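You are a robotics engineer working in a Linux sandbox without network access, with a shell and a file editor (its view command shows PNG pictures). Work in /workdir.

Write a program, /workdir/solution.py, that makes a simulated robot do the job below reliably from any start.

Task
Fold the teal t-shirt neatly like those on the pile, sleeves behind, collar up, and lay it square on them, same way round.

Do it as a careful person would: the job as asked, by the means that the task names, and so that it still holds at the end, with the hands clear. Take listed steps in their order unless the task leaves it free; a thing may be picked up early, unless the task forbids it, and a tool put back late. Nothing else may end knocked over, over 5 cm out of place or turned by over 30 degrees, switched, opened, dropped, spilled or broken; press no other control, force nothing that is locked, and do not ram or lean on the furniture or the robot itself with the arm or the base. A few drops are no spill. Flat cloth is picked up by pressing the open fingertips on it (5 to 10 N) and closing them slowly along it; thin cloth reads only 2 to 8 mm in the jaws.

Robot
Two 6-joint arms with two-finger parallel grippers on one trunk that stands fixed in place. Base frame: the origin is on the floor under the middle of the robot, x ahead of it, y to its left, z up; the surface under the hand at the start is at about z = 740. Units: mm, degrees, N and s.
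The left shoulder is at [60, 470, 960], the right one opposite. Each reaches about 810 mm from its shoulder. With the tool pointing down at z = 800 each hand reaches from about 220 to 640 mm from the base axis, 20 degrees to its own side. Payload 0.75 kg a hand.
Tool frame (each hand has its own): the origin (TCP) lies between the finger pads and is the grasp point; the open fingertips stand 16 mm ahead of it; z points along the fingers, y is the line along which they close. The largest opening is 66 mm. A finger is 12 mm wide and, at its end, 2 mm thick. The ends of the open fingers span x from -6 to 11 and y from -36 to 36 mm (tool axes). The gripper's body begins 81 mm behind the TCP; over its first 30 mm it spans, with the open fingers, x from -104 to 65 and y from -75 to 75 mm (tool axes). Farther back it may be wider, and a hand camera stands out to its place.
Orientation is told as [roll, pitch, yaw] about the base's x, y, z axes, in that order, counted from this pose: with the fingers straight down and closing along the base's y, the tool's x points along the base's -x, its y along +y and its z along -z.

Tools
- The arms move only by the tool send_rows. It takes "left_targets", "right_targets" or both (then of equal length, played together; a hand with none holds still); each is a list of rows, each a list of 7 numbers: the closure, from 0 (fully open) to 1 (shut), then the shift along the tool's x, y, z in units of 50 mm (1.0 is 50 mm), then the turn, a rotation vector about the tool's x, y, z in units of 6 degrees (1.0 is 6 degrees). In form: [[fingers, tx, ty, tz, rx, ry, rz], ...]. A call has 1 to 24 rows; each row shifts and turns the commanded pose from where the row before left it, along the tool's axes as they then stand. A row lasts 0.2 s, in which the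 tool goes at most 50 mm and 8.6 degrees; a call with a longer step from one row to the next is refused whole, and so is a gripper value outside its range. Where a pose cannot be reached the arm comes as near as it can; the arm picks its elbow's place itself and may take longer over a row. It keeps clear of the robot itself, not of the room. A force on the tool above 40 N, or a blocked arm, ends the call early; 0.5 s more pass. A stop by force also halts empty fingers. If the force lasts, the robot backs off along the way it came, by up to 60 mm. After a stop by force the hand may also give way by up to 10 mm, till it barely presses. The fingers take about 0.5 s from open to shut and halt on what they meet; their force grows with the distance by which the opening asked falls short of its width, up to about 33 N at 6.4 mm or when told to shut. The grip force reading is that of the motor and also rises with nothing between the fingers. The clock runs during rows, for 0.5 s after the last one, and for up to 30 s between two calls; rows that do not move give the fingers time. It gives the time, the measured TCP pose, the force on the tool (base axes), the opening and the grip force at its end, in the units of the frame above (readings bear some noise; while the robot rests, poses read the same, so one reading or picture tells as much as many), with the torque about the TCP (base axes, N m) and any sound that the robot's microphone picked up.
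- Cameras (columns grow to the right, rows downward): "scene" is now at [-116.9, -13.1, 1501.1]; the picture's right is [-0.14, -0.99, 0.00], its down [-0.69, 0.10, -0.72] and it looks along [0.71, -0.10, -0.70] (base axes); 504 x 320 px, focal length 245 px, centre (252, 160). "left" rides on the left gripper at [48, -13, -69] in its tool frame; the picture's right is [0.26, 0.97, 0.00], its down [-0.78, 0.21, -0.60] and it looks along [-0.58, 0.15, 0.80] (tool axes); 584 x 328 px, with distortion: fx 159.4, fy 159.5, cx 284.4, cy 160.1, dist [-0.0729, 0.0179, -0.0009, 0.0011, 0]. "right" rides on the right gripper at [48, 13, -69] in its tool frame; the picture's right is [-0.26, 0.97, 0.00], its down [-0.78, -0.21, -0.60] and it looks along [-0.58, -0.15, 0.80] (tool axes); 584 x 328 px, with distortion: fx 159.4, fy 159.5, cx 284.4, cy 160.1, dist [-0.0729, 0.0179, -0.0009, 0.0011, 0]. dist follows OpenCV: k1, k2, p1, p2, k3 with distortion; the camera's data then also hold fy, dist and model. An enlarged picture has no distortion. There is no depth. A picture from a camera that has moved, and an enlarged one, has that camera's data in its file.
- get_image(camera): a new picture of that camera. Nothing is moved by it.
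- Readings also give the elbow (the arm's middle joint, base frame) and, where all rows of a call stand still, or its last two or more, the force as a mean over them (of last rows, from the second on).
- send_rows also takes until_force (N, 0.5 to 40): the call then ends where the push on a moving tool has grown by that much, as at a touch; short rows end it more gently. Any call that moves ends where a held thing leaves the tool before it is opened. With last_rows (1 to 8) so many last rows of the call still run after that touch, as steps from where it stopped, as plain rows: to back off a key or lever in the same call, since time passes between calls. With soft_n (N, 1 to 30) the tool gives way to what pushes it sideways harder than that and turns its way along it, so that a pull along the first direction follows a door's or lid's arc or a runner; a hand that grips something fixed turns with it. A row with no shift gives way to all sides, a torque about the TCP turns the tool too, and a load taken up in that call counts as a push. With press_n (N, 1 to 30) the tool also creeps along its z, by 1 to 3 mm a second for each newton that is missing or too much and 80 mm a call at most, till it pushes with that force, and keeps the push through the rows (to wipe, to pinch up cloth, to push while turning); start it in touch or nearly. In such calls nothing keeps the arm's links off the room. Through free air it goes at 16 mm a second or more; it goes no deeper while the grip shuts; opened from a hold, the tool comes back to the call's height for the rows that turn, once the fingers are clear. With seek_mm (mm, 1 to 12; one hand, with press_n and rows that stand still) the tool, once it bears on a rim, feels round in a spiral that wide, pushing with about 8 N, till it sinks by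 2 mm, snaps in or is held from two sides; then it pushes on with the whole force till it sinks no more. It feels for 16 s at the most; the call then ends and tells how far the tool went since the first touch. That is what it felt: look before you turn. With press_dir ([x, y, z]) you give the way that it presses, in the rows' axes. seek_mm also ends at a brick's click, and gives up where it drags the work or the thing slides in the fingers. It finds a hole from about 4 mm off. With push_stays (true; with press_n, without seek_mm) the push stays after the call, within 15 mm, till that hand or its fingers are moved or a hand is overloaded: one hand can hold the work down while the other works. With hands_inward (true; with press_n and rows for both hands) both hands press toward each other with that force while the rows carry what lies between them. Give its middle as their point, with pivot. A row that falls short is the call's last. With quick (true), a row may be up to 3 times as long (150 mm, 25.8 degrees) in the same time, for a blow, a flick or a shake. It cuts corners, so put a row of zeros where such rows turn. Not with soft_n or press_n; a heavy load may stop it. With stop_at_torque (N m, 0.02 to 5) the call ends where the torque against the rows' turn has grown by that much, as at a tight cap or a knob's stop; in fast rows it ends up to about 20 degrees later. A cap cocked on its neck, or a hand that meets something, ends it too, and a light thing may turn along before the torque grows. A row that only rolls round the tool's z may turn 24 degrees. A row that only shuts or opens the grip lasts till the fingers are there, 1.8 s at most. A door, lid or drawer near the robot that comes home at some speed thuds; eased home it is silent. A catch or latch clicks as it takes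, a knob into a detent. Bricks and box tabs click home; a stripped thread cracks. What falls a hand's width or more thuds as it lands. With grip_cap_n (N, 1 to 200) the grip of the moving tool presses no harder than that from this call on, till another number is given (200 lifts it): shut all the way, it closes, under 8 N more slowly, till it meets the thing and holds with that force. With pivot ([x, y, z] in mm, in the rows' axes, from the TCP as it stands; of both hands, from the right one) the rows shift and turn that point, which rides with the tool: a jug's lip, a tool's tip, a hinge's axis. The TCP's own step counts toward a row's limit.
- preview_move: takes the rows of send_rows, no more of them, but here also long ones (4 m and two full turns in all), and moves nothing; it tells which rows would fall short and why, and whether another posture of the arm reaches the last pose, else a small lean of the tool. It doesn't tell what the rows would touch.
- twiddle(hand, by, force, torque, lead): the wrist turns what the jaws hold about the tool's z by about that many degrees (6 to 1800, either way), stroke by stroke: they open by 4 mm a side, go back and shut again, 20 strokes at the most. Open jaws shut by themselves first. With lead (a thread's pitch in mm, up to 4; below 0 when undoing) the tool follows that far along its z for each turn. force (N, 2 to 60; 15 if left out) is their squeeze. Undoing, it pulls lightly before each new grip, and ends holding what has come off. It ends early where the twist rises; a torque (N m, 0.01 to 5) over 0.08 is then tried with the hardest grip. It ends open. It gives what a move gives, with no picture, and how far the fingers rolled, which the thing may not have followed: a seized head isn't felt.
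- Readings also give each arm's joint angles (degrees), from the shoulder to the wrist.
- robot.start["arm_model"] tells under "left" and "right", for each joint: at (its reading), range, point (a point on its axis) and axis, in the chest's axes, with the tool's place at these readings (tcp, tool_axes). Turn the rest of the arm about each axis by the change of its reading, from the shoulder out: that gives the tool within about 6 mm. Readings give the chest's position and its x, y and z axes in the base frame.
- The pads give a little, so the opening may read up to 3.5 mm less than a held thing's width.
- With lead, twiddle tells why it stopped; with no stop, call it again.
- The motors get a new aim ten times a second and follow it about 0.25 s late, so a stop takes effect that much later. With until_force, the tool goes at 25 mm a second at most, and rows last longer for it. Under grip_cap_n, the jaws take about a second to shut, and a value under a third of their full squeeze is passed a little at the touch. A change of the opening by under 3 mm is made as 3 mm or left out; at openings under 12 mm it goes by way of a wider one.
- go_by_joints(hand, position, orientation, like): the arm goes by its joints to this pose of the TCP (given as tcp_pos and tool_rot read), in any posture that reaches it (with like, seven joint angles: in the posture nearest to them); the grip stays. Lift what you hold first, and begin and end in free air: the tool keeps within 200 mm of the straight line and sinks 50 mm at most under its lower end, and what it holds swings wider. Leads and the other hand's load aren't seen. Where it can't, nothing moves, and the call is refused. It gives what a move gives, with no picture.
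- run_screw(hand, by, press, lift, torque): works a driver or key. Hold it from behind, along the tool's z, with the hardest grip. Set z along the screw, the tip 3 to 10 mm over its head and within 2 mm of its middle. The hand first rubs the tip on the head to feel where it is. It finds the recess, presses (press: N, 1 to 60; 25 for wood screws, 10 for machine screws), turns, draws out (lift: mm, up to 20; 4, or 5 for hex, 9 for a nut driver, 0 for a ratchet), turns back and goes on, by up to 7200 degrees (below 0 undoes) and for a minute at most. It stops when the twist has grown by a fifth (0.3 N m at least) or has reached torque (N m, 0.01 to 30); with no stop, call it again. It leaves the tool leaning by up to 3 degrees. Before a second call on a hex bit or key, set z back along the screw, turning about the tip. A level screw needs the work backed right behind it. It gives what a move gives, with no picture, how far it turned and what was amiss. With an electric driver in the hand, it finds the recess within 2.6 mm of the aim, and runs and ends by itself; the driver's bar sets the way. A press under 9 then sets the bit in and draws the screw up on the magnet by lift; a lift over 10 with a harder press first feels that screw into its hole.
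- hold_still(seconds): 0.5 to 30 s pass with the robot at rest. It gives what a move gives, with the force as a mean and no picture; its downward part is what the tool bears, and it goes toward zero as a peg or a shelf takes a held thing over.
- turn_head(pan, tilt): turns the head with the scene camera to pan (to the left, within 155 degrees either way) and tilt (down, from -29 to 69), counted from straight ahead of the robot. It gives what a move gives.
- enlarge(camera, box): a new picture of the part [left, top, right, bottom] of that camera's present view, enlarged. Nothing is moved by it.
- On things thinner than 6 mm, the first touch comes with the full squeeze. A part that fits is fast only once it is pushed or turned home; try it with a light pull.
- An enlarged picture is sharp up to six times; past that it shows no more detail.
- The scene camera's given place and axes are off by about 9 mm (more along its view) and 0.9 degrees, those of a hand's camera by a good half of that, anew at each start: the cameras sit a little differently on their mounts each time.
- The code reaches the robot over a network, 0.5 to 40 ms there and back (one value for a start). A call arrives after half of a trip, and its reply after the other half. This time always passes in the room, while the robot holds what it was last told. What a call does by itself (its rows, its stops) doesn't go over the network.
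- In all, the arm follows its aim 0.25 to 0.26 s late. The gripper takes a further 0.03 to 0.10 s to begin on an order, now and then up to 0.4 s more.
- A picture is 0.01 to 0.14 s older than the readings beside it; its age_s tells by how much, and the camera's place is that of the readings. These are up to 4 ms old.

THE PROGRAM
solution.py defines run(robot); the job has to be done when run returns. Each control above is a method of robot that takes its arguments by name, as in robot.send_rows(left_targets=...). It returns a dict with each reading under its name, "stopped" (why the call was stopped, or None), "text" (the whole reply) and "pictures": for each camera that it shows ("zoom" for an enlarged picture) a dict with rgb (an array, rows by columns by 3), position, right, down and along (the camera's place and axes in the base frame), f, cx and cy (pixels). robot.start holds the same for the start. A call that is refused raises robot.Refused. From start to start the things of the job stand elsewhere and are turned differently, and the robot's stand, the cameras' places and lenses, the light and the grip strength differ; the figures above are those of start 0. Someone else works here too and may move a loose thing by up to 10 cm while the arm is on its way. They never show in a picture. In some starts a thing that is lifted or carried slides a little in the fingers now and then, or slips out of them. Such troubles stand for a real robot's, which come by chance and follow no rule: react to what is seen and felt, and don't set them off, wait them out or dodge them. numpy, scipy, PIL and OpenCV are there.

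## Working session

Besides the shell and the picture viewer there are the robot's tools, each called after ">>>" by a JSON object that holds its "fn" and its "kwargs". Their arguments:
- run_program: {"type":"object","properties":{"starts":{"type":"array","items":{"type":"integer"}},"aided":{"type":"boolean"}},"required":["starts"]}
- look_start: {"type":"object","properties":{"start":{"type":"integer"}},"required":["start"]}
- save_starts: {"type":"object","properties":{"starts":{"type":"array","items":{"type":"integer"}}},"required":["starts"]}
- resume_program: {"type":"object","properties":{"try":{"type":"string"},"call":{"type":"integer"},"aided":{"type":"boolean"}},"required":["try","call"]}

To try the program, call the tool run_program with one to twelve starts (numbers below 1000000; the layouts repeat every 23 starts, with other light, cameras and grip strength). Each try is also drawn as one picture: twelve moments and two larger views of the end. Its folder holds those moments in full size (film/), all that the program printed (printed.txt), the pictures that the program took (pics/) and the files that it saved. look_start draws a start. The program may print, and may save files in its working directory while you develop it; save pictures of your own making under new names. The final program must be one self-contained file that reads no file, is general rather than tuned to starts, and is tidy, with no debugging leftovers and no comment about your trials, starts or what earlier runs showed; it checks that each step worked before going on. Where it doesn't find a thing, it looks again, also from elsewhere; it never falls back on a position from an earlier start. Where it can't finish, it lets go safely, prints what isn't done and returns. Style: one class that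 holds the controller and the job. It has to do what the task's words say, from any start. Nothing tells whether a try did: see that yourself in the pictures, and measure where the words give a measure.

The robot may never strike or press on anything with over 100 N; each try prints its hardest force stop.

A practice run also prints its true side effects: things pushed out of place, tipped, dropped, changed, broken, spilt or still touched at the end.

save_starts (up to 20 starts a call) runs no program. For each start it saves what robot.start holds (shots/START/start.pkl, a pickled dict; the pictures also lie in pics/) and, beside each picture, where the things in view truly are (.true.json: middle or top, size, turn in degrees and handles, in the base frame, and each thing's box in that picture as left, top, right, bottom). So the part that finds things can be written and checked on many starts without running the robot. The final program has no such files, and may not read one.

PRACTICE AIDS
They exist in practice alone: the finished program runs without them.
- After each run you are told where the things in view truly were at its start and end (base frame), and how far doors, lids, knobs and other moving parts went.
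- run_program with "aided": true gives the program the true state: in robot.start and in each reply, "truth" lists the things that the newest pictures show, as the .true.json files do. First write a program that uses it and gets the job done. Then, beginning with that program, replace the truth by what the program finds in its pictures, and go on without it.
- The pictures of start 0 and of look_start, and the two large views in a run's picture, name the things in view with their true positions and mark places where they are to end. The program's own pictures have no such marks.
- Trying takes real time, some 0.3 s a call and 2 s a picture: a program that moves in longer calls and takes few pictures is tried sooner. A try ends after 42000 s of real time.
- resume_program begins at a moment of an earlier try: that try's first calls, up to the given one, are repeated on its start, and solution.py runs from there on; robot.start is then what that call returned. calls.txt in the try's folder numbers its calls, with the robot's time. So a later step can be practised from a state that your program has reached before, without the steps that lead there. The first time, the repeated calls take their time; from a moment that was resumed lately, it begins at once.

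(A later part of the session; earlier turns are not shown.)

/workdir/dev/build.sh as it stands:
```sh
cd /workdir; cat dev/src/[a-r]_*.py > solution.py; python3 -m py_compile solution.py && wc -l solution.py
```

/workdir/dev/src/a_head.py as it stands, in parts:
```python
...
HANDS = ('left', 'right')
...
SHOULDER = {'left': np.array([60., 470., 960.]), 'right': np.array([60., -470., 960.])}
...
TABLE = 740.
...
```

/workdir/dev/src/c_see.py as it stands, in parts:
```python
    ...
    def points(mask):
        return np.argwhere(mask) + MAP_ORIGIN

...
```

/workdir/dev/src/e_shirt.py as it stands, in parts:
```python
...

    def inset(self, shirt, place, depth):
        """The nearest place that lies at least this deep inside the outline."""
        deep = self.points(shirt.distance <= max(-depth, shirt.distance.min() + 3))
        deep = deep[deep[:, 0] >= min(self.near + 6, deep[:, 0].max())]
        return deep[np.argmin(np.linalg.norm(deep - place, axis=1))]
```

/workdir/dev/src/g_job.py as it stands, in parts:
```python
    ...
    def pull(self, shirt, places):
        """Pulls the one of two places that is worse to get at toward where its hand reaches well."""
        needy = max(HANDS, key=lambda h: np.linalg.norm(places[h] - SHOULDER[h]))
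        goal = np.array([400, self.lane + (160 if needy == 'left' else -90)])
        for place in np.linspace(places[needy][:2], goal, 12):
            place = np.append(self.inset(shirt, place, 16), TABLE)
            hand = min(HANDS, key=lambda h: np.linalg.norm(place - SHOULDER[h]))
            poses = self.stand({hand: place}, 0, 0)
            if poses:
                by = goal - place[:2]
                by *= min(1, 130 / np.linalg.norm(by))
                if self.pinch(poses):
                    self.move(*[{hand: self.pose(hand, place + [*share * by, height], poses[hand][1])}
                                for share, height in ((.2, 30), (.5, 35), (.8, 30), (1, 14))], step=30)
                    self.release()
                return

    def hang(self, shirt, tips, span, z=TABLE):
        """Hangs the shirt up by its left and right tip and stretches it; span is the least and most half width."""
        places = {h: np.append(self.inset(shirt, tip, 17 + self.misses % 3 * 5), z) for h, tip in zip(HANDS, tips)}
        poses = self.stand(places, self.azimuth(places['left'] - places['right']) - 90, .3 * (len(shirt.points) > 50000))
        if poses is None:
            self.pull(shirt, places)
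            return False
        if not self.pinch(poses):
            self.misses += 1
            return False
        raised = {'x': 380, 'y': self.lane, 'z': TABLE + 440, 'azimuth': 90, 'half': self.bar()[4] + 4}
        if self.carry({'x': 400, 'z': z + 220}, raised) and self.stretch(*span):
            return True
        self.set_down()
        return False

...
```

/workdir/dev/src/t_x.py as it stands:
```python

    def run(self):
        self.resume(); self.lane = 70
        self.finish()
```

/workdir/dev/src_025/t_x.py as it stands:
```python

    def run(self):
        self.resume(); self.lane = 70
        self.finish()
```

```bash
cd /workdir && cat dev/mock2.py && sh dev/build.sh && python3 dev/mock2.py 2>&1 | tail -60
```

```text
import sys;sys.path.insert(0,'/workdir/dev')
from mock import *
def go(pile,pics,method):
    os.chdir('/tmp'); m=Mock(); f=S.ShirtFolder(m); f.sketch=lambda *a,**k:None
    f.say=lambda t:print('  ',t,*[(np.round(f.aim[h][0]).tolist(),round(np.degrees(np.arccos(-f.aim[h][1][2,2])))) for h in S.HANDS],round(f.gap(f.aim))) if t=='carried' else None
    f.log=lambda *a:print(f'[{m.t:.0f}]',*[np.round(v).tolist() if isinstance(v,(np.ndarray,float)) else v for v in a][:8]) if a[0]!='look' else None
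    m.pic=pics[0][0]; f.calibrate=lambda:None; st={'p':pile}
    f.find_pile=lambda around=None:st['p']
    plan=f.plan_push
    def planned(p,cost,usable):
        rec=[]
        def c2(mi,az):
            c=cost(mi,az); rec.append((mi,az)); return c
        arc=plan(p,c2,usable)
        if arc:
            n=len(arc[0])-1
            cand=[(mi[n],az[n]) for mi,az in rec if len(az)>1 and abs(f.wrap(az[n]-arc[1][n],90))<1e-6 and abs(f.wrap(az[0]-arc[1][0],90))<1e-6]
            st['p']=min(cand,key=lambda q:cost(q[0][None],np.array([q[1]]))[0]); print('   pile ->',st['p'][0].round(),round(st['p'][1]))
        return arc
    f.plan_push=planned
    look=f.look; it=iter(pics)
    def nxt(*a,**k):
        m.pic,f.mount,f.white=next(it,pics[-1])[:3]; f.overview=m.pic
        return look(*a,**k)
    f.look=nxt; f.return_pile=lambda find:True; f.variant=(46,5,{}); f.park(); getattr(f,method)(); print('time',m.t,'calls',m.calls)
if __name__=='__main__':
    L=lambda p:pickle.load(open('/workdir/runs/'+p,'rb'))
    seq=lambda s,*n:[L(f'025_start{s}/look{k:02d}.pkl') for k in n]
    import time;t=time.time()
    go((np.array([323.,-269.]),-15.),seq(2,2)+seq(10,2)+seq(1,3)+seq(2,5)+seq(9,6)+seq(1,5)+seq(1,5)+seq(1,4,5,5,9),'run'); print(time.time()-t)
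764 solution.py
   carried ([200.0, 399.0, 1060.0], 0) ([200.0, -115.0, 1060.0], 0) 346
   carried ([585.0, 399.0, 750.0], 0) ([585.0, -115.0, 750.0], 13) 363
   overreach right 3 [ 300. -640. 1052.]
[34] fit [535.0, 253.0, 125.0, -163.0] mean 65.112335 [113, 102, 98, 94, 81, 74, 76, 88, 92, 102, 112] [42, 18, 0, -12, -15, -1, 3, 1, -1, 18, 40] [137, 113, 92, 71, 56, 54, 50, 135, 113, 91, 72, 60, 57, 58]
[34] pinch [554.0, 89.0, -68.0, 12.0]
[51] fit [473.0, 179.0, 83.0, -203.0] mean 11.214886 [8, -14, -37, -26, -7, 0, 6, 16, 12, 4, -6] [-18, -26, -5, 8, 6, 4, 2, -1, -3, -5, -7] [71, 42, 17, 8, 4, 1, -3, -3, 1, 4, 4, 3, 8, 14]
[51] pinch [335.0, 288.0, -3.0, 0.0] [320.0, 4.0, -3.0, 0.0]
   carried ([380.0, 206.0, 1180.0], 6) ([380.0, -86.0, 1180.0], 24) 180
   carried ([380.0, 320.0, 1180.0], 0) ([380.0, -200.0, 1180.0], 7) 378
[63] taut 260.0
   carried ([700.0, 399.0, 1060.0], 36) ([700.0, -115.0, 1060.0], 59) 405
   carried ([264.0, 399.0, 750.0], 0) ([264.0, -115.0, 750.0], 0) 364
[77] fit [358.0, 83.0, -181.0, -302.0] mean 3.8304014 [10, 9, 7, -1, -7, -7, -4, -2, -2, 0, 4] [-4, -1, 1, -1, -2, -2, 1, 2, 3, 3, -2] [5, -2, -4, -4, -5, -6, -5, 1, -4, -5, -6, -5, -5, -5]
[77] pinch [617.0, -53.0, 30.0, 36.0]
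[94] fit [532.0, 60.0, -0.0, -293.0] mean 2.1481867 [6, 4, 1, -3, 4, 1, -1, -4, -1, -3, -7] [-1, -2, -1, -1, -2, -1, -1, -1, 2, 2, 4] [6, 3, 2, 0, 0, 0, -2, 2, -4, -4, -2, 0, 0, 1]
[94] pinch [260.0, 195.0, -1.0, 0.0] [257.0, -77.0, -1.0, 0.0]
   carried ([380.0, 200.0, 1180.0], 7) ([380.0, -80.0, 1180.0], 25) 171
   carried ([380.0, 216.0, 1180.0], 4) ([380.0, -96.0, 1180.0], 23) 196
[105] taut 156.0
   carried ([553.0, -40.0, 750.0], 37) ([247.0, -40.0, 750.0], 0) 98
[121] pinch [295.0, 58.0, -95.0, 0.0] [528.0, 39.0, 55.0, 33.0]
   carried ([380.0, 181.0, 1180.0], 9) ([380.0, -61.0, 1180.0], 28) 122
   carried ([380.0, 216.0, 1180.0], 4) ([380.0, -96.0, 1180.0], 23) 176
[134] taut 156.0
   carried ([700.0, 213.0, 1170.0], 63) ([700.0, -93.0, 1170.0], 79) 216
   carried ([264.0, 213.0, 750.0], 0) ([264.0, -93.0, 750.0], 0) 133
[150] fit [487.0, 143.0, 7.0, -208.0] mean 35.524033 [15, -4, -10, 3, 1, 4, 16, 30, 23, 36, 56] [45, 24, 3, -19, -41, -42, -33, -17, -1, 9, 30] [92, 70, 53, 48, 48, 55, 61, 103, 86, 67, 46, 27, 30, 30]
[150] pinch [614.0, 76.0, -47.0, 30.0] [249.0, 87.0, 88.0, 3.0]
   carried ([380.0, 247.0, 1180.0], 2) ([380.0, -127.0, 1180.0], 18) 224
   carried ([380.0, 320.0, 1180.0], 0) ([380.0, -200.0, 1180.0], 7) 354
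[164] taut 260.0
   carried ([200.0, 399.0, 1060.0], 0) ([200.0, -115.0, 1060.0], 0) 340
   carried ([585.0, 399.0, 750.0], 0) ([585.0, -115.0, 750.0], 13) 352
   overreach right 3 [ 300. -640. 1052.]
[178] fit [528.0, 55.0, 0.0, -293.0] mean 3.315051 [-10, -10, -5, 1, -3, 5, -5, 5, 7, 6, 6] [5, 4, 3, 2, 2, 0, -2, -2, -2, -2, 1] [0, -2, -3, -3, -3, -2, -2, 6, 1, 0, 0, -2, -2, -2]
[178] pinch [452.0, 195.0, -90.0, 0.0] [453.0, -85.0, -270.0, 0.0]
   carried ([468.0, 182.0, 1030.0], 0) ([372.0, -82.0, 1030.0], 0) 72
   carried ([475.0, 200.0, 1030.0], 0) ([365.0, -100.0, 1030.0], 0) 112
[189] taut 160.0
   carried ([575.0, -110.0, 1015.0], 70) ([261.0, -110.0, 1015.0], 0) 31
   carried ([575.0, 195.0, 752.0], 0) ([261.0, 195.0, 752.0], 31) 119
   overreach left 14 [ 300.  640. 1052.]
[206] fit [422.0, 136.0, -92.0, -89.0] mean 1.0095345 [1, 0, 0, -2, 0, 0, 0, -3, 1, 0, 0] [0, -2, 0, 2, 1, -2, -2, 0, 2, 3, -1] [3, 0]
   pile -> [ 345. -187.] -15
[206] push [303.0, -345.0] [322.0, -273.0] 75.0 75.0
[217] reach -26.0
[217] fit [422.0, 136.0, -92.0, -89.0] mean 1.0095345 [1, 0, 0, -2, 0, 0, 0, -3, 1, 0, 0] [0, -2, 0, 2, 1, -2, -2, 0, 2, 3, -1] [3, 0]
[217] pinch [517.0, 204.0, -92.0, 9.0] [512.0, 46.0, 73.0, 36.0]
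   carried ([422.0, 175.0, 1115.0], 12) ([418.0, 5.0, 1115.0], 33) 33
[228] hanging None
   carried ([270.0, -94.0, 1112.0], 36) ([435.0, -138.0, 1112.0], 16) 30
   carried ([239.0, -212.0, 1008.0], 46) ([403.0, -256.0, 1008.0], 6) 34
   carried ([221.0, -279.0, 948.0], 60) ([385.0, -323.0, 948.0], 0) 30
   carried ([256.0, -148.0, 844.0], 25) ([421.0, -192.0, 844.0], 18) 29
   carried ([272.0, -88.0, 804.0], 21) ([437.0, -132.0, 804.0], 21) 31
[246] packet [327.0, -174.0] 173.0 [248.0, 221.0] fill 1.0 None None
[246] offset [345.0, -187.0] -15.0 [19.0, -11.0] -8.0
[246] back True
time 246.4 calls 136
2.581918716430664
```

```bash
cd /workdir && cat dev/sum.py dev/looks.py dev/show.sh dev/x.sh; ls; ls tries 2>/dev/null | tail -20
```

```text
import sys,glob,re
run=sys.argv[1]; pat=sys.argv[2]; w=int(sys.argv[3]) if len(sys.argv)>3 else 60
only=sys.argv[4].split(',') if len(sys.argv)>4 else None
for d in sorted(glob.glob(f'/workdir/runs/{run}_*'),key=lambda d:int(d.split('start')[1])):
    s=d.split('start')[1]
    if only and s not in only: continue
    try: L=[l.strip() for l in open(d+'/log.txt') if re.search(pat,l)]
    except FileNotFoundError: continue
    print(f'{s}:',' ; '.join(re.sub(r'^\[(\d+)s \d+r\] ',r'\1 ',l).replace('.0,',',').replace(', ',',')[:w] for l in L))
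import sys;sys.path.insert(0,'/workdir/dev')
from off import *
def one(fn,x=(200,740),y=(-200,380),gain=230,auto=0):
    pic,mount,white,T,z=pickle.load(open(fn,'rb')); f=folder(mount,white); v=f.from_above(pic,z)
    m=f.blob(f.teal(v)); c=f.points(m).mean(0)
    if auto: x=(c[0]-auto,c[0]+auto); y=(c[1]-auto,c[1]+auto)
    elif c[1]<-60 or c[1]>230: y=(c[1]-290,c[1]+290)
    v=v*np.clip(.42/np.median(v[m][:,1]),1,2)
    return draw(v,x,y,text=re.sub(r'.*start(\d+)/look(\d+).*',r'\1:\2',fn),gain=gain)
if __name__=='__main__':
    run=sys.argv[1]; w=int(sys.argv[3]); sel=sys.argv[4] if len(sys.argv)>4 else ':'
    starts=sys.argv[2].split(',') if sys.argv[2]!='all' else sorted((d.split('start')[1] for d in glob.glob(f'/workdir/runs/{run}_*')),key=int)
    auto=int(sys.argv[6]) if len(sys.argv)>6 else 0
    rows=[[one(fn,auto=auto) for fn in eval(f"sorted(glob.glob('/workdir/runs/{run}_start{s}/look*.pkl'))[{sel}]")] for s in starts]
    if len(sys.argv)>5: mont([i for r in rows for i in r],cols=int(sys.argv[5]),w=w)
    else:
        n=max(map(len,rows)); mont([im for r in rows for im in r+[r[0]*0]*(n-len(r))],cols=n,w=w)
cd /workdir; date; d=$(ls -d runs/* | tail -1); grep -v -E "near|pressed|fit|table" $d/log.txt | cut -c1-${2:-250}; python3 dev/mont.py 3 540 $(ls $d/pics/*zoom.png | tail -$1)
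# usage: x.sh RUNDIR  (experiment body in dev/src/t_x.py)
cd /workdir; python3 - "$1" <<'P'
import pickle,glob,sys
pic,mount,white,T,z=pickle.load(open(sorted(glob.glob(f'runs/{sys.argv[1]}/look*.pkl'))[0],'rb'))
src=''.join(open(f).read() for f in sorted(glob.glob('dev/src/[a-r]_*.py')))
src+=f'''
    def resume(self):
        self.aim = {{h: (PARK[h], DOWN) for h in HANDS}}; self.turn_head(); self.survey_table(); self.mount = np.array({mount.tolist()})
'''+open('dev/src/t_x.py').read()
open('solution.py','w').write(src); compile(src,'s','exec')
P
__pycache__
dev
pics
runs
shots
solution.py
start0
```

```bash
cd /workdir && python3 - <<'P'
import re
p='dev/src/e_shirt.py'; s=open(p).read()
s=s.replace('''    def inset(self, shirt, place, depth):
        """The nearest place that lies at least this deep inside the outline."""
        deep = self.points(shirt.distance <= max(-depth, shirt.distance.min() + 3))
        deep = deep[deep[:, 0] >= min(self.near + 6, deep[:, 0].max())]
        return deep[np.argmin(np.linalg.norm(deep - place, axis=1))]
''','''    def inset(self, shirt, place, depth, hand):
        """The nearest place that lies this deep inside the outline, within the hand's reach if that is close."""
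        deep = self.points(shirt.distance <= max(-depth, shirt.distance.min() + 3))
        deep = deep[deep[:, 0] >= min(self.near + 6, deep[:, 0].max())]
        far = np.linalg.norm(deep - SHOULDER[hand][:2], axis=1) > 698
        return deep[np.argmin(np.linalg.norm(deep - place, axis=1) + 35 * far)]
''')
open(p,'w').write(s)
p='dev/src/g_job.py'; s=open(p).read()
s=s.replace('''            place = np.append(self.inset(shirt, place, 16), TABLE)
            hand = min(HANDS, key=lambda h: np.linalg.norm(place - SHOULDER[h]))
''','''            hand = min(HANDS, key=lambda h: np.linalg.norm(place - SHOULDER[h][:2]))
            place = np.append(self.inset(shirt, place, 16, hand), TABLE)
''')
s=s.replace("self.inset(shirt, tip, 17 + self.misses % 3 * 5), z)","self.inset(shirt, tip, 17 + self.misses % 3 * 5, h), z)")
open(p,'w').write(s)
P
sh dev/build.sh && python3 dev/mock2.py 2>&1 | grep -v carried | head -20
```

```text
765 solution.py
/workdir/dev/mock2.py:5: RuntimeWarning: invalid value encountered in arccos
[5] variant (62, 8, {})
[8] clear -140.0 lane 60
[8] fit [339.0, 116.0, 22.0, 106.0] mean 64.19736 [35, 17, 13, 4, 0, -3, 7, 20, 9, 14, 26] [49, 23, 2, -13, 1, -16, -9, -5, -3, 15, 39] [122, 124, 127, 129, 131, 111, 83, 245, 218, 189, 164, 138, 113, 96]
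[8] pinch [294.0, 216.0, 3.0, 0.0] [352.0, 39.0, 3.0, 3.0]
[22] taut 260.0
   overreach right 3 [ 300. -640. 1052.]
[34] fit [535.0, 253.0, 125.0, -163.0] mean 65.112335 [113, 102, 98, 94, 81, 74, 76, 88, 92, 102, 112] [42, 18, 0, -12, -15, -1, 3, 1, -1, 18, 40] [137, 113, 92, 71, 56, 54, 50, 135, 113, 91, 72, 60, 57, 58]
[34] pinch [554.0, 89.0, -68.0, 12.0]
[51] fit [473.0, 179.0, 83.0, -203.0] mean 11.214886 [8, -14, -37, -26, -7, 0, 6, 16, 12, 4, -6] [-18, -26, -5, 8, 6, 4, 2, -1, -3, -5, -7] [71, 42, 17, 8, 4, 1, -3, -3, 1, 4, 4, 3, 8, 14]
[51] pinch [335.0, 288.0, -3.0, 0.0] [320.0, 4.0, -3.0, 0.0]
[63] taut 260.0
[77] fit [358.0, 83.0, -181.0, -302.0] mean 3.8304014 [10, 9, 7, -1, -7, -7, -4, -2, -2, 0, 4] [-4, -1, 1, -1, -2, -2, 1, 2, 3, 3, -2] [5, -2, -4, -4, -5, -6, -5, 1, -4, -5, -6, -5, -5, -5]
[77] pinch [648.0, 212.0, -5.0, 18.0] [624.0, -59.0, 32.0, 36.0]
[89] taut 156.0
Traceback (most recent call last):
  File "/workdir/dev/mock2.py", line 30, in <module>
    go((np.array([323.,-269.]),-15.),seq(2,2)+seq(10,2)+seq(1,3)+seq(2,5)+seq(9,6)+seq(1,5)+seq(1,5)+seq(1,4,5,5,9),'run'); print(time.time()-t)
    ~~^^^^^^^^^^^^^^^^^^^^^^^^^^^^^^^^^^^^^^^^^^^^^^^^^^^^^^^^^^^^^^^^^^^^^^^^^^^^^^^^^^^^^^^^^^^^^^^^^^^^^^^^^^^^^^^^^^^^
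  File "/workdir/dev/mock2.py", line 25, in go
```

```bash
cd /workdir && python3 dev/mock2.py 2>&1 | tail -22 | cut -c1-200
```

```text
   carried ([264.0, 399.0, 750.0], 0) ([264.0, -115.0, 750.0], 0) 364
[77] fit [358.0, 83.0, -181.0, -302.0] mean 3.8304014 [10, 9, 7, -1, -7, -7, -4, -2, -2, 0, 4] [-4, -1, 1, -1, -2, -2, 1, 2, 3, 3, -2] [5, -2, -4, -4, -5, -6, -5, 1, -4, -5, -6, -5, -5, -5]
[77] pinch [648.0, 212.0, -5.0, 18.0] [624.0, -59.0, 32.0, 36.0]
   carried ([380.0, 200.0, 1180.0], 7) ([380.0, -80.0, 1180.0], 25) 129
   carried ([380.0, 216.0, 1180.0], 4) ([380.0, -96.0, 1180.0], 23) 154
[89] taut 156.0
   carried ([700.0, 213.0, 1170.0], 63) ([700.0, -93.0, 1170.0], 79) 222
Traceback (most recent call last):
  File "/workdir/dev/mock2.py", line 30, in <module>
    go((np.array([323.,-269.]),-15.),seq(2,2)+seq(10,2)+seq(1,3)+seq(2,5)+seq(9,6)+seq(1,5)+seq(1,5)+seq(1,4,5,5,9),'run'); print(time.time()-t)
    ~~^^^^^^^^^^^^^^^^^^^^^^^^^^^^^^^^^^^^^^^^^^^^^^^^^^^^^^^^^^^^^^^^^^^^^^^^^^^^^^^^^^^^^^^^^^^^^^^^^^^^^^^^^^^^^^^^^^^^
  File "/workdir/dev/mock2.py", line 25, in go
    f.look=nxt; f.return_pile=lambda find:True; f.variant=(46,5,{}); f.park(); getattr(f,method)(); print('time',m.t,'calls',m.calls)
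                                                                               ~~~~~~~~~~~~~~~~~^^
  File "sol", line 744, in run
  File "sol", line 678, in spread
  File "sol", line 655, in lay_out
  File "sol", line 561, in carry
  File "/workdir/dev/mock2.py", line 5, in <lambda>
    f.say=lambda t:print('  ',t,*[(np.round(f.aim[h][0]).tolist(),round(np.degrees(np.arccos(-f.aim[h][1][2,2])))) for h in S.HANDS],round(f.gap(f.aim))) if t=='carried' else None
                                                                  ~~~~~^^^^^^^^^^^^^^^^^^^^^^^^^^^^^^^^^^^^^^^^^^
ValueError: cannot convert float NaN to integer
```

```bash
cd /workdir && sed -i 's/np.arccos(-f.aim\[h\]\[1\]\[2,2\])/np.arccos(min(1,-f.aim[h][1][2,2]))/' dev/mock2.py && python3 dev/mock2.py 2>&1 | tail -3 | cut -c1-200
```

```text
[255] back True
time 255.29999999999998 calls 139
2.4654276371002197
```

>>> {"fn": "run_program", "kwargs": {"starts": [0,1,2,3,6,7,9,10,13,14,15,16], "aided": true}}

```text
start 0: the program ran to its end; ended at 168 s after 115 calls; force stops 0; side effects: none; picture: runs/026_start0/film.png
truly, at the start (base frame, mm): teal crew t-shirt middle [446.0, 159.0, 768.0], its own corners (two of the hem, then the upper outer ends) [[381.0, 168.0, 742.0], [421.0, 85.0, 742.0], [455.0, 63.0, 741.0], [391.0, 234.0, 741.0]], the middle of its top edge [547.0, 152.0, 742.0], 21% lying open; folded red crew t-shirt middle [342.0, -359.0, 771.0], turned -90.0 degrees; folded blue crew t-shirt middle [353.0, -367.0, 750.0], turned -92.0 degrees
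truly, at the end (base frame, mm): teal crew t-shirt middle [339.0, -354.0, 795.0], its own corners (two of the hem, then the upper outer ends) [[433.0, -287.0, 783.0], [417.0, -357.0, 783.0], [376.0, -352.0, 785.0], [349.0, -377.0, 798.0]], the middle of its top edge [447.0, -334.0, 783.0], 29% lying open; folded red crew t-shirt middle [356.0, -357.0, 771.0], turned -84.0 degrees; folded blue crew t-shirt middle [369.0, -356.0, 750.0], turned -86.0 degrees

start 1: the program ran to its end; ended at 184 s after 116 calls; force stops 1, the hardest at 44 N; side effects: none; picture: runs/026_start1/film.png
truly, at the start (base frame, mm): teal crew t-shirt middle [426.0, 18.0, 768.0], its own corners (two of the hem, then the upper outer ends) [[361.0, 27.0, 742.0], [400.0, -55.0, 742.0], [434.0, -78.0, 741.0], [371.0, 94.0, 741.0]], the middle of its top edge [527.0, 10.0, 742.0], 20% lying open; folded red crew t-shirt middle [323.0, -269.0, 771.0], turned -105.0 degrees; folded blue crew t-shirt middle [330.0, -280.0, 750.0], turned -108.0 degrees
truly, at the end (base frame, mm): teal crew t-shirt middle [319.0, -265.0, 793.0], its own corners (two of the hem, then the upper outer ends) [[400.0, -278.0, 783.0], [391.0, -312.0, 783.0], [363.0, -256.0, 783.0], [335.0, -317.0, 791.0]], the middle of its top edge [438.0, -270.0, 788.0], 30% lying open

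start 2: the program ran to its end; ended at 144 s after 96 calls; force stops 0; side effects: none; picture: runs/026_start2/film.png
truly, at the start (base frame, mm): teal crew t-shirt middle [351.0, 133.0, 768.0], its own corners (two of the hem, then the upper outer ends) [[290.0, 159.0, 742.0], [308.0, 68.0, 742.0], [335.0, 38.0, 741.0], [317.0, 220.0, 741.0]], the middle of its top edge [447.0, 101.0, 742.0], 20% lying open; folded red crew t-shirt middle [332.0, -241.0, 771.0], turned -121.0 degrees; folded blue crew t-shirt middle [335.0, -249.0, 750.0], turned -124.0 degrees
truly, at the end (base frame, mm): teal crew t-shirt middle [326.0, -234.0, 793.0], its own corners (two of the hem, then the upper outer ends) [[437.0, -249.0, 783.0], [403.0, -314.0, 783.0], [365.0, -222.0, 783.0], [304.0, -255.0, 788.0]], the middle of its top edge [421.0, -282.0, 788.0], 29% lying open

start 3: the program ran to its end; ended at 352 s after 215 calls; force stops 0; side effects: none; picture: runs/026_start3/film.png
truly, at the start (base frame, mm): teal crew t-shirt middle [345.0, 20.0, 768.0], its own corners (two of the hem, then the upper outer ends) [[280.0, 32.0, 742.0], [317.0, -52.0, 742.0], [350.0, -76.0, 741.0], [293.0, 98.0, 741.0]], the middle of its top edge [446.0, 10.0, 742.0], 21% lying open; folded red crew t-shirt middle [407.0, -271.0, 771.0], turned -69.0 degrees; folded blue crew t-shirt middle [420.0, -273.0, 750.0], turned -72.0 degrees
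truly, at the end (base frame, mm): teal crew t-shirt middle [348.0, 77.0, 745.0], its own corners (two of the hem, then the upper outer ends) [[513.0, 212.0, 742.0], [247.0, 335.0, 747.0], [437.0, 81.0, 752.0], [477.0, -121.0, 750.0]], the middle of its top edge [254.0, -93.0, 759.0], 61% lying open
solution.py:517: RuntimeWarning: invalid value encountered in arccos
  self.log('pinch', *[np.r_[p[:2], self.azimuth(a[:, 1]) - 90, np.degrees(np.arccos(-a[2, 2]))] for p, a in poses.values()])  #DEV

start 6: the program ran to its end; ended at 171 s after 115 calls; force stops 0; side effects: none; picture: runs/026_start6/film.png
truly, at the start (base frame, mm): teal crew t-shirt middle [325.0, 105.0, 768.0], its own corners (two of the hem, then the upper outer ends) [[267.0, 136.0, 742.0], [277.0, 45.0, 742.0], [301.0, 11.0, 741.0], [299.0, 195.0, 741.0]], the middle of its top edge [419.0, 64.0, 742.0], 20% lying open; folded red crew t-shirt middle [446.0, -388.0, 771.0], turned -72.0 degrees; folded blue crew t-shirt middle [459.0, -388.0, 750.0], turned -74.0 degrees
truly, at the end (base frame, mm): teal crew t-shirt middle [414.0, -403.0, 794.0], its own corners (two of the hem, then the upper outer ends) [[510.0, -335.0, 783.0], [491.0, -407.0, 783.0], [416.0, -388.0, 783.0], [435.0, -411.0, 786.0]], the middle of its top edge [527.0, -387.0, 786.0], 30% lying open; folded red crew t-shirt middle [440.0, -391.0, 771.0], turned -80.0 degrees; folded blue crew t-shirt middle [452.0, -379.0, 750.0], turned -84.0 degrees

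start 7: the program ran to its end; ended at 139 s after 96 calls; force stops 0; side effects: none; picture: runs/026_start7/film.png
truly, at the start (base frame, mm): teal crew t-shirt middle [454.0, 164.0, 768.0], its own corners (two of the hem, then the upper outer ends) [[394.0, 190.0, 742.0], [410.0, 100.0, 742.0], [436.0, 69.0, 741.0], [422.0, 251.0, 741.0]], the middle of its top edge [550.0, 129.0, 742.0], 21% lying open; folded red crew t-shirt middle [369.0, -194.0, 771.0], turned -104.0 degrees; folded blue crew t-shirt middle [377.0, -206.0, 750.0], turned -106.0 degrees
truly, at the end (base frame, mm): teal crew t-shirt middle [346.0, -188.0, 794.0], its own corners (two of the hem, then the upper outer ends) [[465.0, -176.0, 783.0], [427.0, -218.0, 783.0], [372.0, -176.0, 782.0], [382.0, -223.0, 799.0]], the middle of its top edge [448.0, -228.0, 787.0], 28% lying open

start 9: the program ran to its end; ended at 167 s after 115 calls; force stops 0; side effects: none; picture: runs/026_start9/film.png
truly, at the start (base frame, mm): teal crew t-shirt middle [484.0, 153.0, 768.0], its own corners (two of the hem, then the upper outer ends) [[420.0, 167.0, 742.0], [452.0, 82.0, 742.0], [485.0, 56.0, 741.0], [436.0, 233.0, 741.0]], the middle of its top edge [585.0, 137.0, 742.0], 20% lying open; folded red crew t-shirt middle [391.0, -245.0, 771.0], turned -83.0 degrees; folded blue crew t-shirt middle [404.0, -248.0, 750.0], turned -86.0 degrees
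truly, at the end (base frame, mm): teal crew t-shirt middle [381.0, -233.0, 796.0], its own corners (two of the hem, then the upper outer ends) [[447.0, -149.0, 783.0], [454.0, -227.0, 789.0], [443.0, -203.0, 783.0], [418.0, -247.0, 798.0]], the middle of its top edge [490.0, -202.0, 783.0], 29% lying open
solution.py:517: RuntimeWarning: invalid value encountered in arccos
  self.log('pinch', *[np.r_[p[:2], self.azimuth(a[:, 1]) - 90, np.degrees(np.arccos(-a[2, 2]))] for p, a in poses.values()])  #DEV

start 10: the program ran to its end; ended at 131 s after 97 calls; force stops 0; side effects: none; picture: runs/026_start10/film.png
truly, at the start (base frame, mm): teal crew t-shirt middle [557.0, 186.0, 768.0], its own corners (two of the hem, then the upper outer ends) [[498.0, 214.0, 742.0], [511.0, 123.0, 742.0], [537.0, 91.0, 741.0], [527.0, 274.0, 741.0]], the middle of its top edge [652.0, 149.0, 742.0], 21% lying open; folded red crew t-shirt middle [542.0, -304.0, 771.0], turned -103.0 degrees; folded blue crew t-shirt middle [550.0, -317.0, 750.0], turned -105.0 degrees
truly, at the end (base frame, mm): teal crew t-shirt middle [392.0, 26.0, 756.0], its own corners (two of the hem, then the upper outer ends) [[418.0, 144.0, 749.0], [247.0, -19.0, 708.0], [269.0, 20.0, 720.0], [478.0, 79.0, 749.0]], the middle of its top edge [370.0, 64.0, 754.0], 30% lying open; yellow wide-footed mug middle [3.0, 737.0, 772.0], turned 30.0 degrees

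start 13: the program ran to its end; ended at 183 s after 125 calls; force stops 0; side effects: crew pile was pushed out of place; picture: runs/026_start13/film.png
truly, at the start (base frame, mm): teal crew t-shirt middle [439.0, 66.0, 768.0], its own corners (two of the hem, then the upper outer ends) [[384.0, 102.0, 742.0], [385.0, 10.0, 742.0], [406.0, -25.0, 741.0], [422.0, 158.0, 741.0]], the middle of its top edge [528.0, 16.0, 742.0], 20% lying open; folded red crew t-shirt middle [450.0, -357.0, 771.0], turned -115.0 degrees
truly, at the end (base frame, mm): teal crew t-shirt middle [376.0, -339.0, 793.0], its own corners (two of the hem, then the upper outer ends) [[463.0, -336.0, 783.0], [424.0, -365.0, 787.0], [421.0, -330.0, 783.0], [390.0, -372.0, 792.0]], the middle of its top edge [495.0, -373.0, 783.0], 32% lying open; folded red crew t-shirt middle [396.0, -344.0, 771.0], turned -113.0 degrees; folded blue crew t-shirt middle [401.0, -346.0, 750.0], turned -116.0 degrees

start 14: the program ran to its end; ended at 146 s after 96 calls; force stops 1, the hardest at 40 N; side effects: none; picture: runs/026_start14/film.png
truly, at the start (base frame, mm): teal crew t-shirt middle [368.0, 125.0, 768.0], its own corners (two of the hem, then the upper outer ends) [[313.0, 161.0, 742.0], [314.0, 70.0, 742.0], [335.0, 34.0, 741.0], [351.0, 217.0, 741.0]], the middle of its top edge [457.0, 75.0, 742.0], 20% lying open; folded red crew t-shirt middle [355.0, -246.0, 771.0], turned -119.0 degrees; folded blue crew t-shirt middle [359.0, -253.0, 750.0], turned -121.0 degrees
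truly, at the end (base frame, mm): teal crew t-shirt middle [338.0, -235.0, 792.0], its own corners (two of the hem, then the upper outer ends) [[431.0, -255.0, 783.0], [389.0, -298.0, 783.0], [355.0, -241.0, 783.0], [373.0, -260.0, 793.0]], the middle of its top edge [448.0, -283.0, 783.0], 33% lying open

start 15: the program ran to its end; ended at 190 s after 134 calls; force stops 0; side effects: none; picture: runs/026_start15/film.png
truly, at the start (base frame, mm): teal crew t-shirt middle [349.0, 147.0, 768.0], its own corners (two of the hem, then the upper outer ends) [[284.0, 142.0, 742.0], [340.0, 70.0, 742.0], [378.0, 54.0, 741.0], [280.0, 209.0, 741.0]], the middle of its top edge [450.0, 161.0, 742.0], 21% lying open; folded red crew t-shirt middle [420.0, -285.0, 771.0], turned -60.0 degrees; folded blue crew t-shirt middle [432.0, -290.0, 750.0], turned -63.0 degrees
truly, at the end (base frame, mm): teal crew t-shirt middle [407.0, -289.0, 792.0], its own corners (two of the hem, then the upper outer ends) [[460.0, -207.0, 783.0], [505.0, -251.0, 783.0], [435.0, -263.0, 783.0], [415.0, -299.0, 789.0]], the middle of its top edge [486.0, -214.0, 788.0], 30% lying open

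start 16: the program ran to its end; ended at 383 s after 229 calls; force stops 0; side effects: none; picture: runs/026_start16/film.png
truly, at the start (base frame, mm): teal crew t-shirt middle [408.0, 39.0, 768.0], its own corners (two of the hem, then the upper outer ends) [[343.0, 39.0, 742.0], [395.0, -37.0, 742.0], [431.0, -55.0, 741.0], [343.0, 106.0, 741.0]], the middle of its top edge [510.0, 47.0, 742.0], 20% lying open; folded red crew t-shirt middle [383.0, -327.0, 771.0], turned -63.0 degrees; folded blue crew t-shirt middle [396.0, -332.0, 750.0], turned -65.0 degrees
truly, at the end (base frame, mm): teal crew t-shirt middle [412.0, 55.0, 746.0], its own corners (two of the hem, then the upper outer ends) [[286.0, 214.0, 756.0], [286.0, -63.0, 775.0], [496.0, -95.0, 741.0], [491.0, 220.0, 741.0]], the middle of its top edge [605.0, 45.0, 742.0], 82% lying open; folded red crew t-shirt middle [383.0, -327.0, 771.0], turned -63.0 degrees; folded blue crew t-shirt middle [396.0, -332.0, 750.0], turned -65.0 degrees
solution.py:517: RuntimeWarning: invalid value encountered in arccos
  self.log('pinch', *[np.r_[p[:2], self.azimuth(a[:, 1]) - 90, np.degrees(np.arccos(-a[2, 2]))] for p, a in poses.values()])  #DEV
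```

```bash
cd /workdir && python3 dev/sum.py 026 'variant|STOP|packet|back' 110 && python3 dev/looks.py 026 0,1,2,6,7,9,13,14,15 330 '-1:' 5 190
```

```text
0: 0 variant (62,8,{}) ; 38 STOP stopped in row 12 (right hand): the force on the tool changed by as much as was asked; the commanded p ; 64 STOP stopped in row 2 (left hand): the force on the tool changed by as much as was asked; the commanded pos ; 91 STOP stopped in row 2 (left hand): the force on the tool changed by as much as was asked; the commanded pos ; 104 STOP  ['left hand out of reach,approached as far as the arm can: row 5 (row 5: joint 6 at its end (1 is at ; 154 packet [358.7,-213.4] 155.3 [223.5,209.5] fill 0.8 None None ; 154 packet [358.7,-214.0] 155.0 [224,209.5] fill 0.8 None None ; 168 packet [338.3,-352.5] 9.0 [222.5,214.7] fill 0.9 {'centre': [356,-357,771.0],'yaw': -84.0} {'centre': [369 ; 168 back True
1: 0 variant (62,5,{'grip_cap_n': 30}) ; 37 STOP stopped in row 10 (right hand): the force on the tool changed by as much as was asked; the commanded p ; 38 STOP stopped in row 2 (left hand): the force on the tool changed by as much as was asked; the commanded pos ; 68 STOP stopped in row 2 (left hand): the force on the tool changed by as much as was asked; the commanded pos ; 95 STOP stopped in row 2 (left hand): the force on the tool changed by as much as was asked; the commanded pos ; 125 STOP stopped in row 2 (right hand): the force on the tool passed its limit at 44 N (the readings are from  ; 171 packet [335.8,-179.0] 177.3 [231.8,208.0] fill 0.9 None None ; 171 packet [335.7,-179.0] 177.3 [231.9,208.0] fill 0.9 None None ; 184 packet [322.6,-267.9] 172.5 [231.6,209.5] fill 0.9 None None ; 184 back True
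2: 0 variant (62,5,{'grip_cap_n': 30}) ; 36 STOP stopped in row 10 (right hand): the force on the tool changed by as much as was asked; the commanded p ; 62 STOP stopped in row 2 (left hand): the force on the tool changed by as much as was asked; the commanded pos ; 89 STOP stopped in row 2 (left hand): the force on the tool changed by as much as was asked; the commanded pos ; 107 STOP  ['left hand out of reach,approached as far as the arm can: row 5 (row 5: joint 6 at its end (1 is at ; 144 packet [326.3,-233.7] 148.0 [227,195.6] fill 0.9 None None ; 144 packet [326.5,-233.8] 148.0 [226.6,195.5] fill 0.9 None None ; 144 back True
3: 0 variant (46,8,{'grip_cap_n': 30}) ; 34 STOP stopped in row 6 (left hand): the force on the tool changed by as much as was asked; the commanded pos ; 35 STOP stopped in row 1 (right hand): the force on the tool changed by as much as was asked; the commanded po ; 65 STOP stopped in row 8 (right hand): the force on the tool changed by as much as was asked; the commanded po ; 92 STOP stopped in row 2 (left hand): the force on the tool changed by as much as was asked; the commanded pos ; 126 STOP stopped in row 9 (left hand): the force on the tool changed by as much as was asked; the commanded po ; 153 STOP stopped in row 4 (right hand): the force on the tool changed by as much as was asked; the commanded p ; 179 STOP stopped in row 4 (right hand): the force on the tool changed by as much as was asked; the commanded p ; 233 STOP stopped in row 3 (right hand): the force on the tool changed by as much as was asked; the commanded p ; 286 STOP stopped in row 4 (left hand): the force on the tool changed by as much as was asked; the commanded po ; 312 STOP stopped in row 2 (left hand): the force on the tool changed by as much as was asked; the commanded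 po ; 339 STOP stopped in row 3 (left hand): the force on the tool changed by as much as was asked; the commanded po
6: 0 variant (62,5,{'grip_cap_n': 30}) ; 37 STOP stopped in row 10 (right hand): the force on the tool changed by as much as was asked; the commanded p ; 62 STOP stopped in row 2 (left hand): the force on the tool changed by as much as was asked; the commanded pos ; 90 STOP stopped in row 2 (left hand): the force on the tool changed by as much as was asked; the commanded pos ; 156 packet [460,-223.6] 141.4 [223.3,222.2] fill 0.8 None None ; 156 packet [459.8,-223.8] 141.4 [223.3,222.8] fill 0.8 None None ; 171 packet [419,-394.8] 14.9 [224.6,213.1] fill 0.9 {'centre': [440,-391,771.0],'yaw': -80.0} {'centre': [452, ; 171 back True
7: 0 variant (46,8,{'grip_cap_n': 30}) ; 37 STOP stopped in row 11 (right hand): the force on the tool changed by as much as was asked; the commanded p ; 62 STOP stopped in row 2 (left hand): the force on the tool changed by as much as was asked; the commanded pos ; 89 STOP stopped in row 2 (left hand): the force on the tool changed by as much as was asked; the commanded pos ; 139 packet [344.2,-185.7] 161.9 [224.2,203.1] fill 0.9 None None ; 139 packet [344.3,-185.8] 161.9 [223.9,203.1] fill 0.9 None None ; 139 back True
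9: 0 variant (62,5,{'grip_cap_n': 30}) ; 39 STOP stopped in row 12 (left hand): the force on the tool changed by as much as was asked; the commanded po ; 64 STOP stopped in row 2 (left hand): the force on the tool changed by as much as was asked; the commanded pos ; 91 STOP stopped in row 2 (right hand): the force on the tool changed by as much as was asked; the commanded po ; 154 packet [364.5,-143.0] 179.5 [218.2,207.1] fill 0.8 None None ; 154 packet [364.5,-143.4] 179.5 [218.2,206.1] fill 0.8 None None ; 166 packet [366.1,-228.4] 18.3 [224.2,208.7] fill 0.8 None None ; 166 back True
10: 0 variant (46,8,{'grip_cap_n': 30}) ; 56 STOP stopped in row 10 (left hand): the force on the tool changed by as much as was asked; the commanded po ; 81 STOP stopped in row 2 (left hand): the force on the tool changed by as much as was asked; the commanded pos
13: 0 variant (46,8,{'grip_cap_n': 30}) ; 36 STOP stopped in row 11 (left hand): the force on the tool changed by as much as was asked; the commanded po ; 66 STOP stopped in row 2 (left hand): the force on the tool changed by as much as was asked; the commanded pos ; 93 STOP stopped in row 2 (left hand): the force on the tool changed by as much as was asked; the commanded pos ; 106 STOP  ['left hand out of reach,approached as far as the arm can: row 5 (row 5: joint 6 at its end (1 is at ; 134 STOP  ['right hand out of reach,approached as far as the arm can: row 1 (row 1: joint 2 at its end (1 is a ; 135 STOP  ['right hand out of reach,approached as far as the arm can: row 3 (row 3: joint 2 at its end (1 is a ; 170 packet [433.8,-198.7] 150.6 [234.6,212.2] fill 0.9 None None ; 170 packet [433.9,-198.6] 150.6 [234.6,212.3] fill 0.9 None None ; 183 packet [381.2,-340.9] 159.5 [236.4,204.0] fill 0.9 {'centre': [396,-344,771.0],'yaw':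 -113.0} {'centre': [ ; 183 back False
14: 0 variant (62,8,{}) ; 38 STOP stopped in row 11 (right hand): the force on the tool changed by as much as was asked; the commanded p ; 64 STOP stopped in row 3 (left hand): the force on the tool changed by as much as was asked; the commanded pos ; 92 STOP stopped in row 2 (left hand): the force on the tool changed by as much as was asked; the commanded pos ; 104 STOP  ['left hand out of reach,approached as far as the arm can: row 5 (row 5: joint 6 at its end (1 is at ; 117 STOP stopped in row 2 (right hand): the force on the tool passed its limit at 40 N (the readings are from  ; 146 packet [339.8,-243.4] 156.6 [238.8,217.8] fill 0.9 None None ; 146 packet [339.9,-243.5] 156.8 [239,217.9] fill 0.9 None None ; 146 back True
15: 0 variant (62,5,{'grip_cap_n': 30}) ; 32 STOP stopped in row 2 (right hand): the force on the tool changed by as much as was asked; the commanded po ; 34 STOP stopped in row 2 (right hand): the force on the tool changed by as much as was asked; the commanded po ; 60 STOP stopped in row 2 (left hand): the force on the tool changed by as much as was asked; the commanded pos ; 86 STOP stopped in row 2 (right hand): the force on the tool changed by as much as was asked; the commanded po ; 154 packet [388.5,-136.5] 180.0 [231,219.0] fill 0.8 None None ; 154 packet [388.5,-136.5] 0.0 [231,219.0] fill 0.8 None None ; 168 packet [429.7,-266.8] 131.8 [245.1,217.1] fill 0.9 None None ; 176 STOP  ['right hand out of reach,approached as far as the arm can: row 1 (row 1: joint 2 at its end (1 is a ; 177 STOP  ['right hand out of reach,approached as far as the arm can: row 3 (row 3: joint 2 at its end (1 is a ; 180 packet [398.8,-295.5] 131.0 [245.8,216.7] fill 0.9 {'centre': [404,-311,771.0],'yaw': -52.0} None ; 190 packet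 [411.5,-280.4] 134.2 [245.5,219.1] fill 0.9 None None ; 190 back True
16: 0 variant (62,8,{}) ; 35 STOP stopped in row 7 (left hand): the force on the tool changed by as much as was asked; the commanded pos ; 36 STOP stopped in row 1 (right hand): the force on the tool changed by as much as was asked; the commanded po ; 71 STOP stopped in row 9 (right hand): the force on the tool changed by as much as was asked; the commanded po ; 98 STOP stopped in row 4 (right hand): the force on the tool changed by as much as was asked; the commanded po ; 124 STOP stopped in row 5 (left hand): the force on the tool changed by as much as was asked; the commanded po ; 150 STOP stopped in row 2 (left hand): the force on the tool changed by as much as was asked; the commanded po ; 152 STOP stopped in row 2 (right hand): the force on the tool changed by as much as was asked; the commanded p ; 179 STOP stopped in row 5 (left hand): the force on the tool changed by as much as was asked; the commanded po ; 227 STOP stopped in row 4 (left hand): the force on the tool changed by as much as was asked; the commanded po ; 236 STOP  ['right hand out of reach,approached as far as the arm can: row 5 (row 5: joint 6 at its end (1 is a ; 282 STOP stopped in row 1 (right hand): the force on the tool changed by as much as was asked; the commanded p ; 294 STOP  ['left hand out of reach,approached as far as the arm can: row 7 (row 7: joint 6 at its end (1 is at ; 312 STOP stopped in row 2 (right hand): the force on the tool changed by as much as was asked; the commanded p ; 341 STOP stopped in row 2 (right hand): the force on the tool changed by as much as was asked; the commanded p ; 368 STOP stopped in row 2 (right hand): the force on the tool changed by as much as was asked; the commanded p
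```

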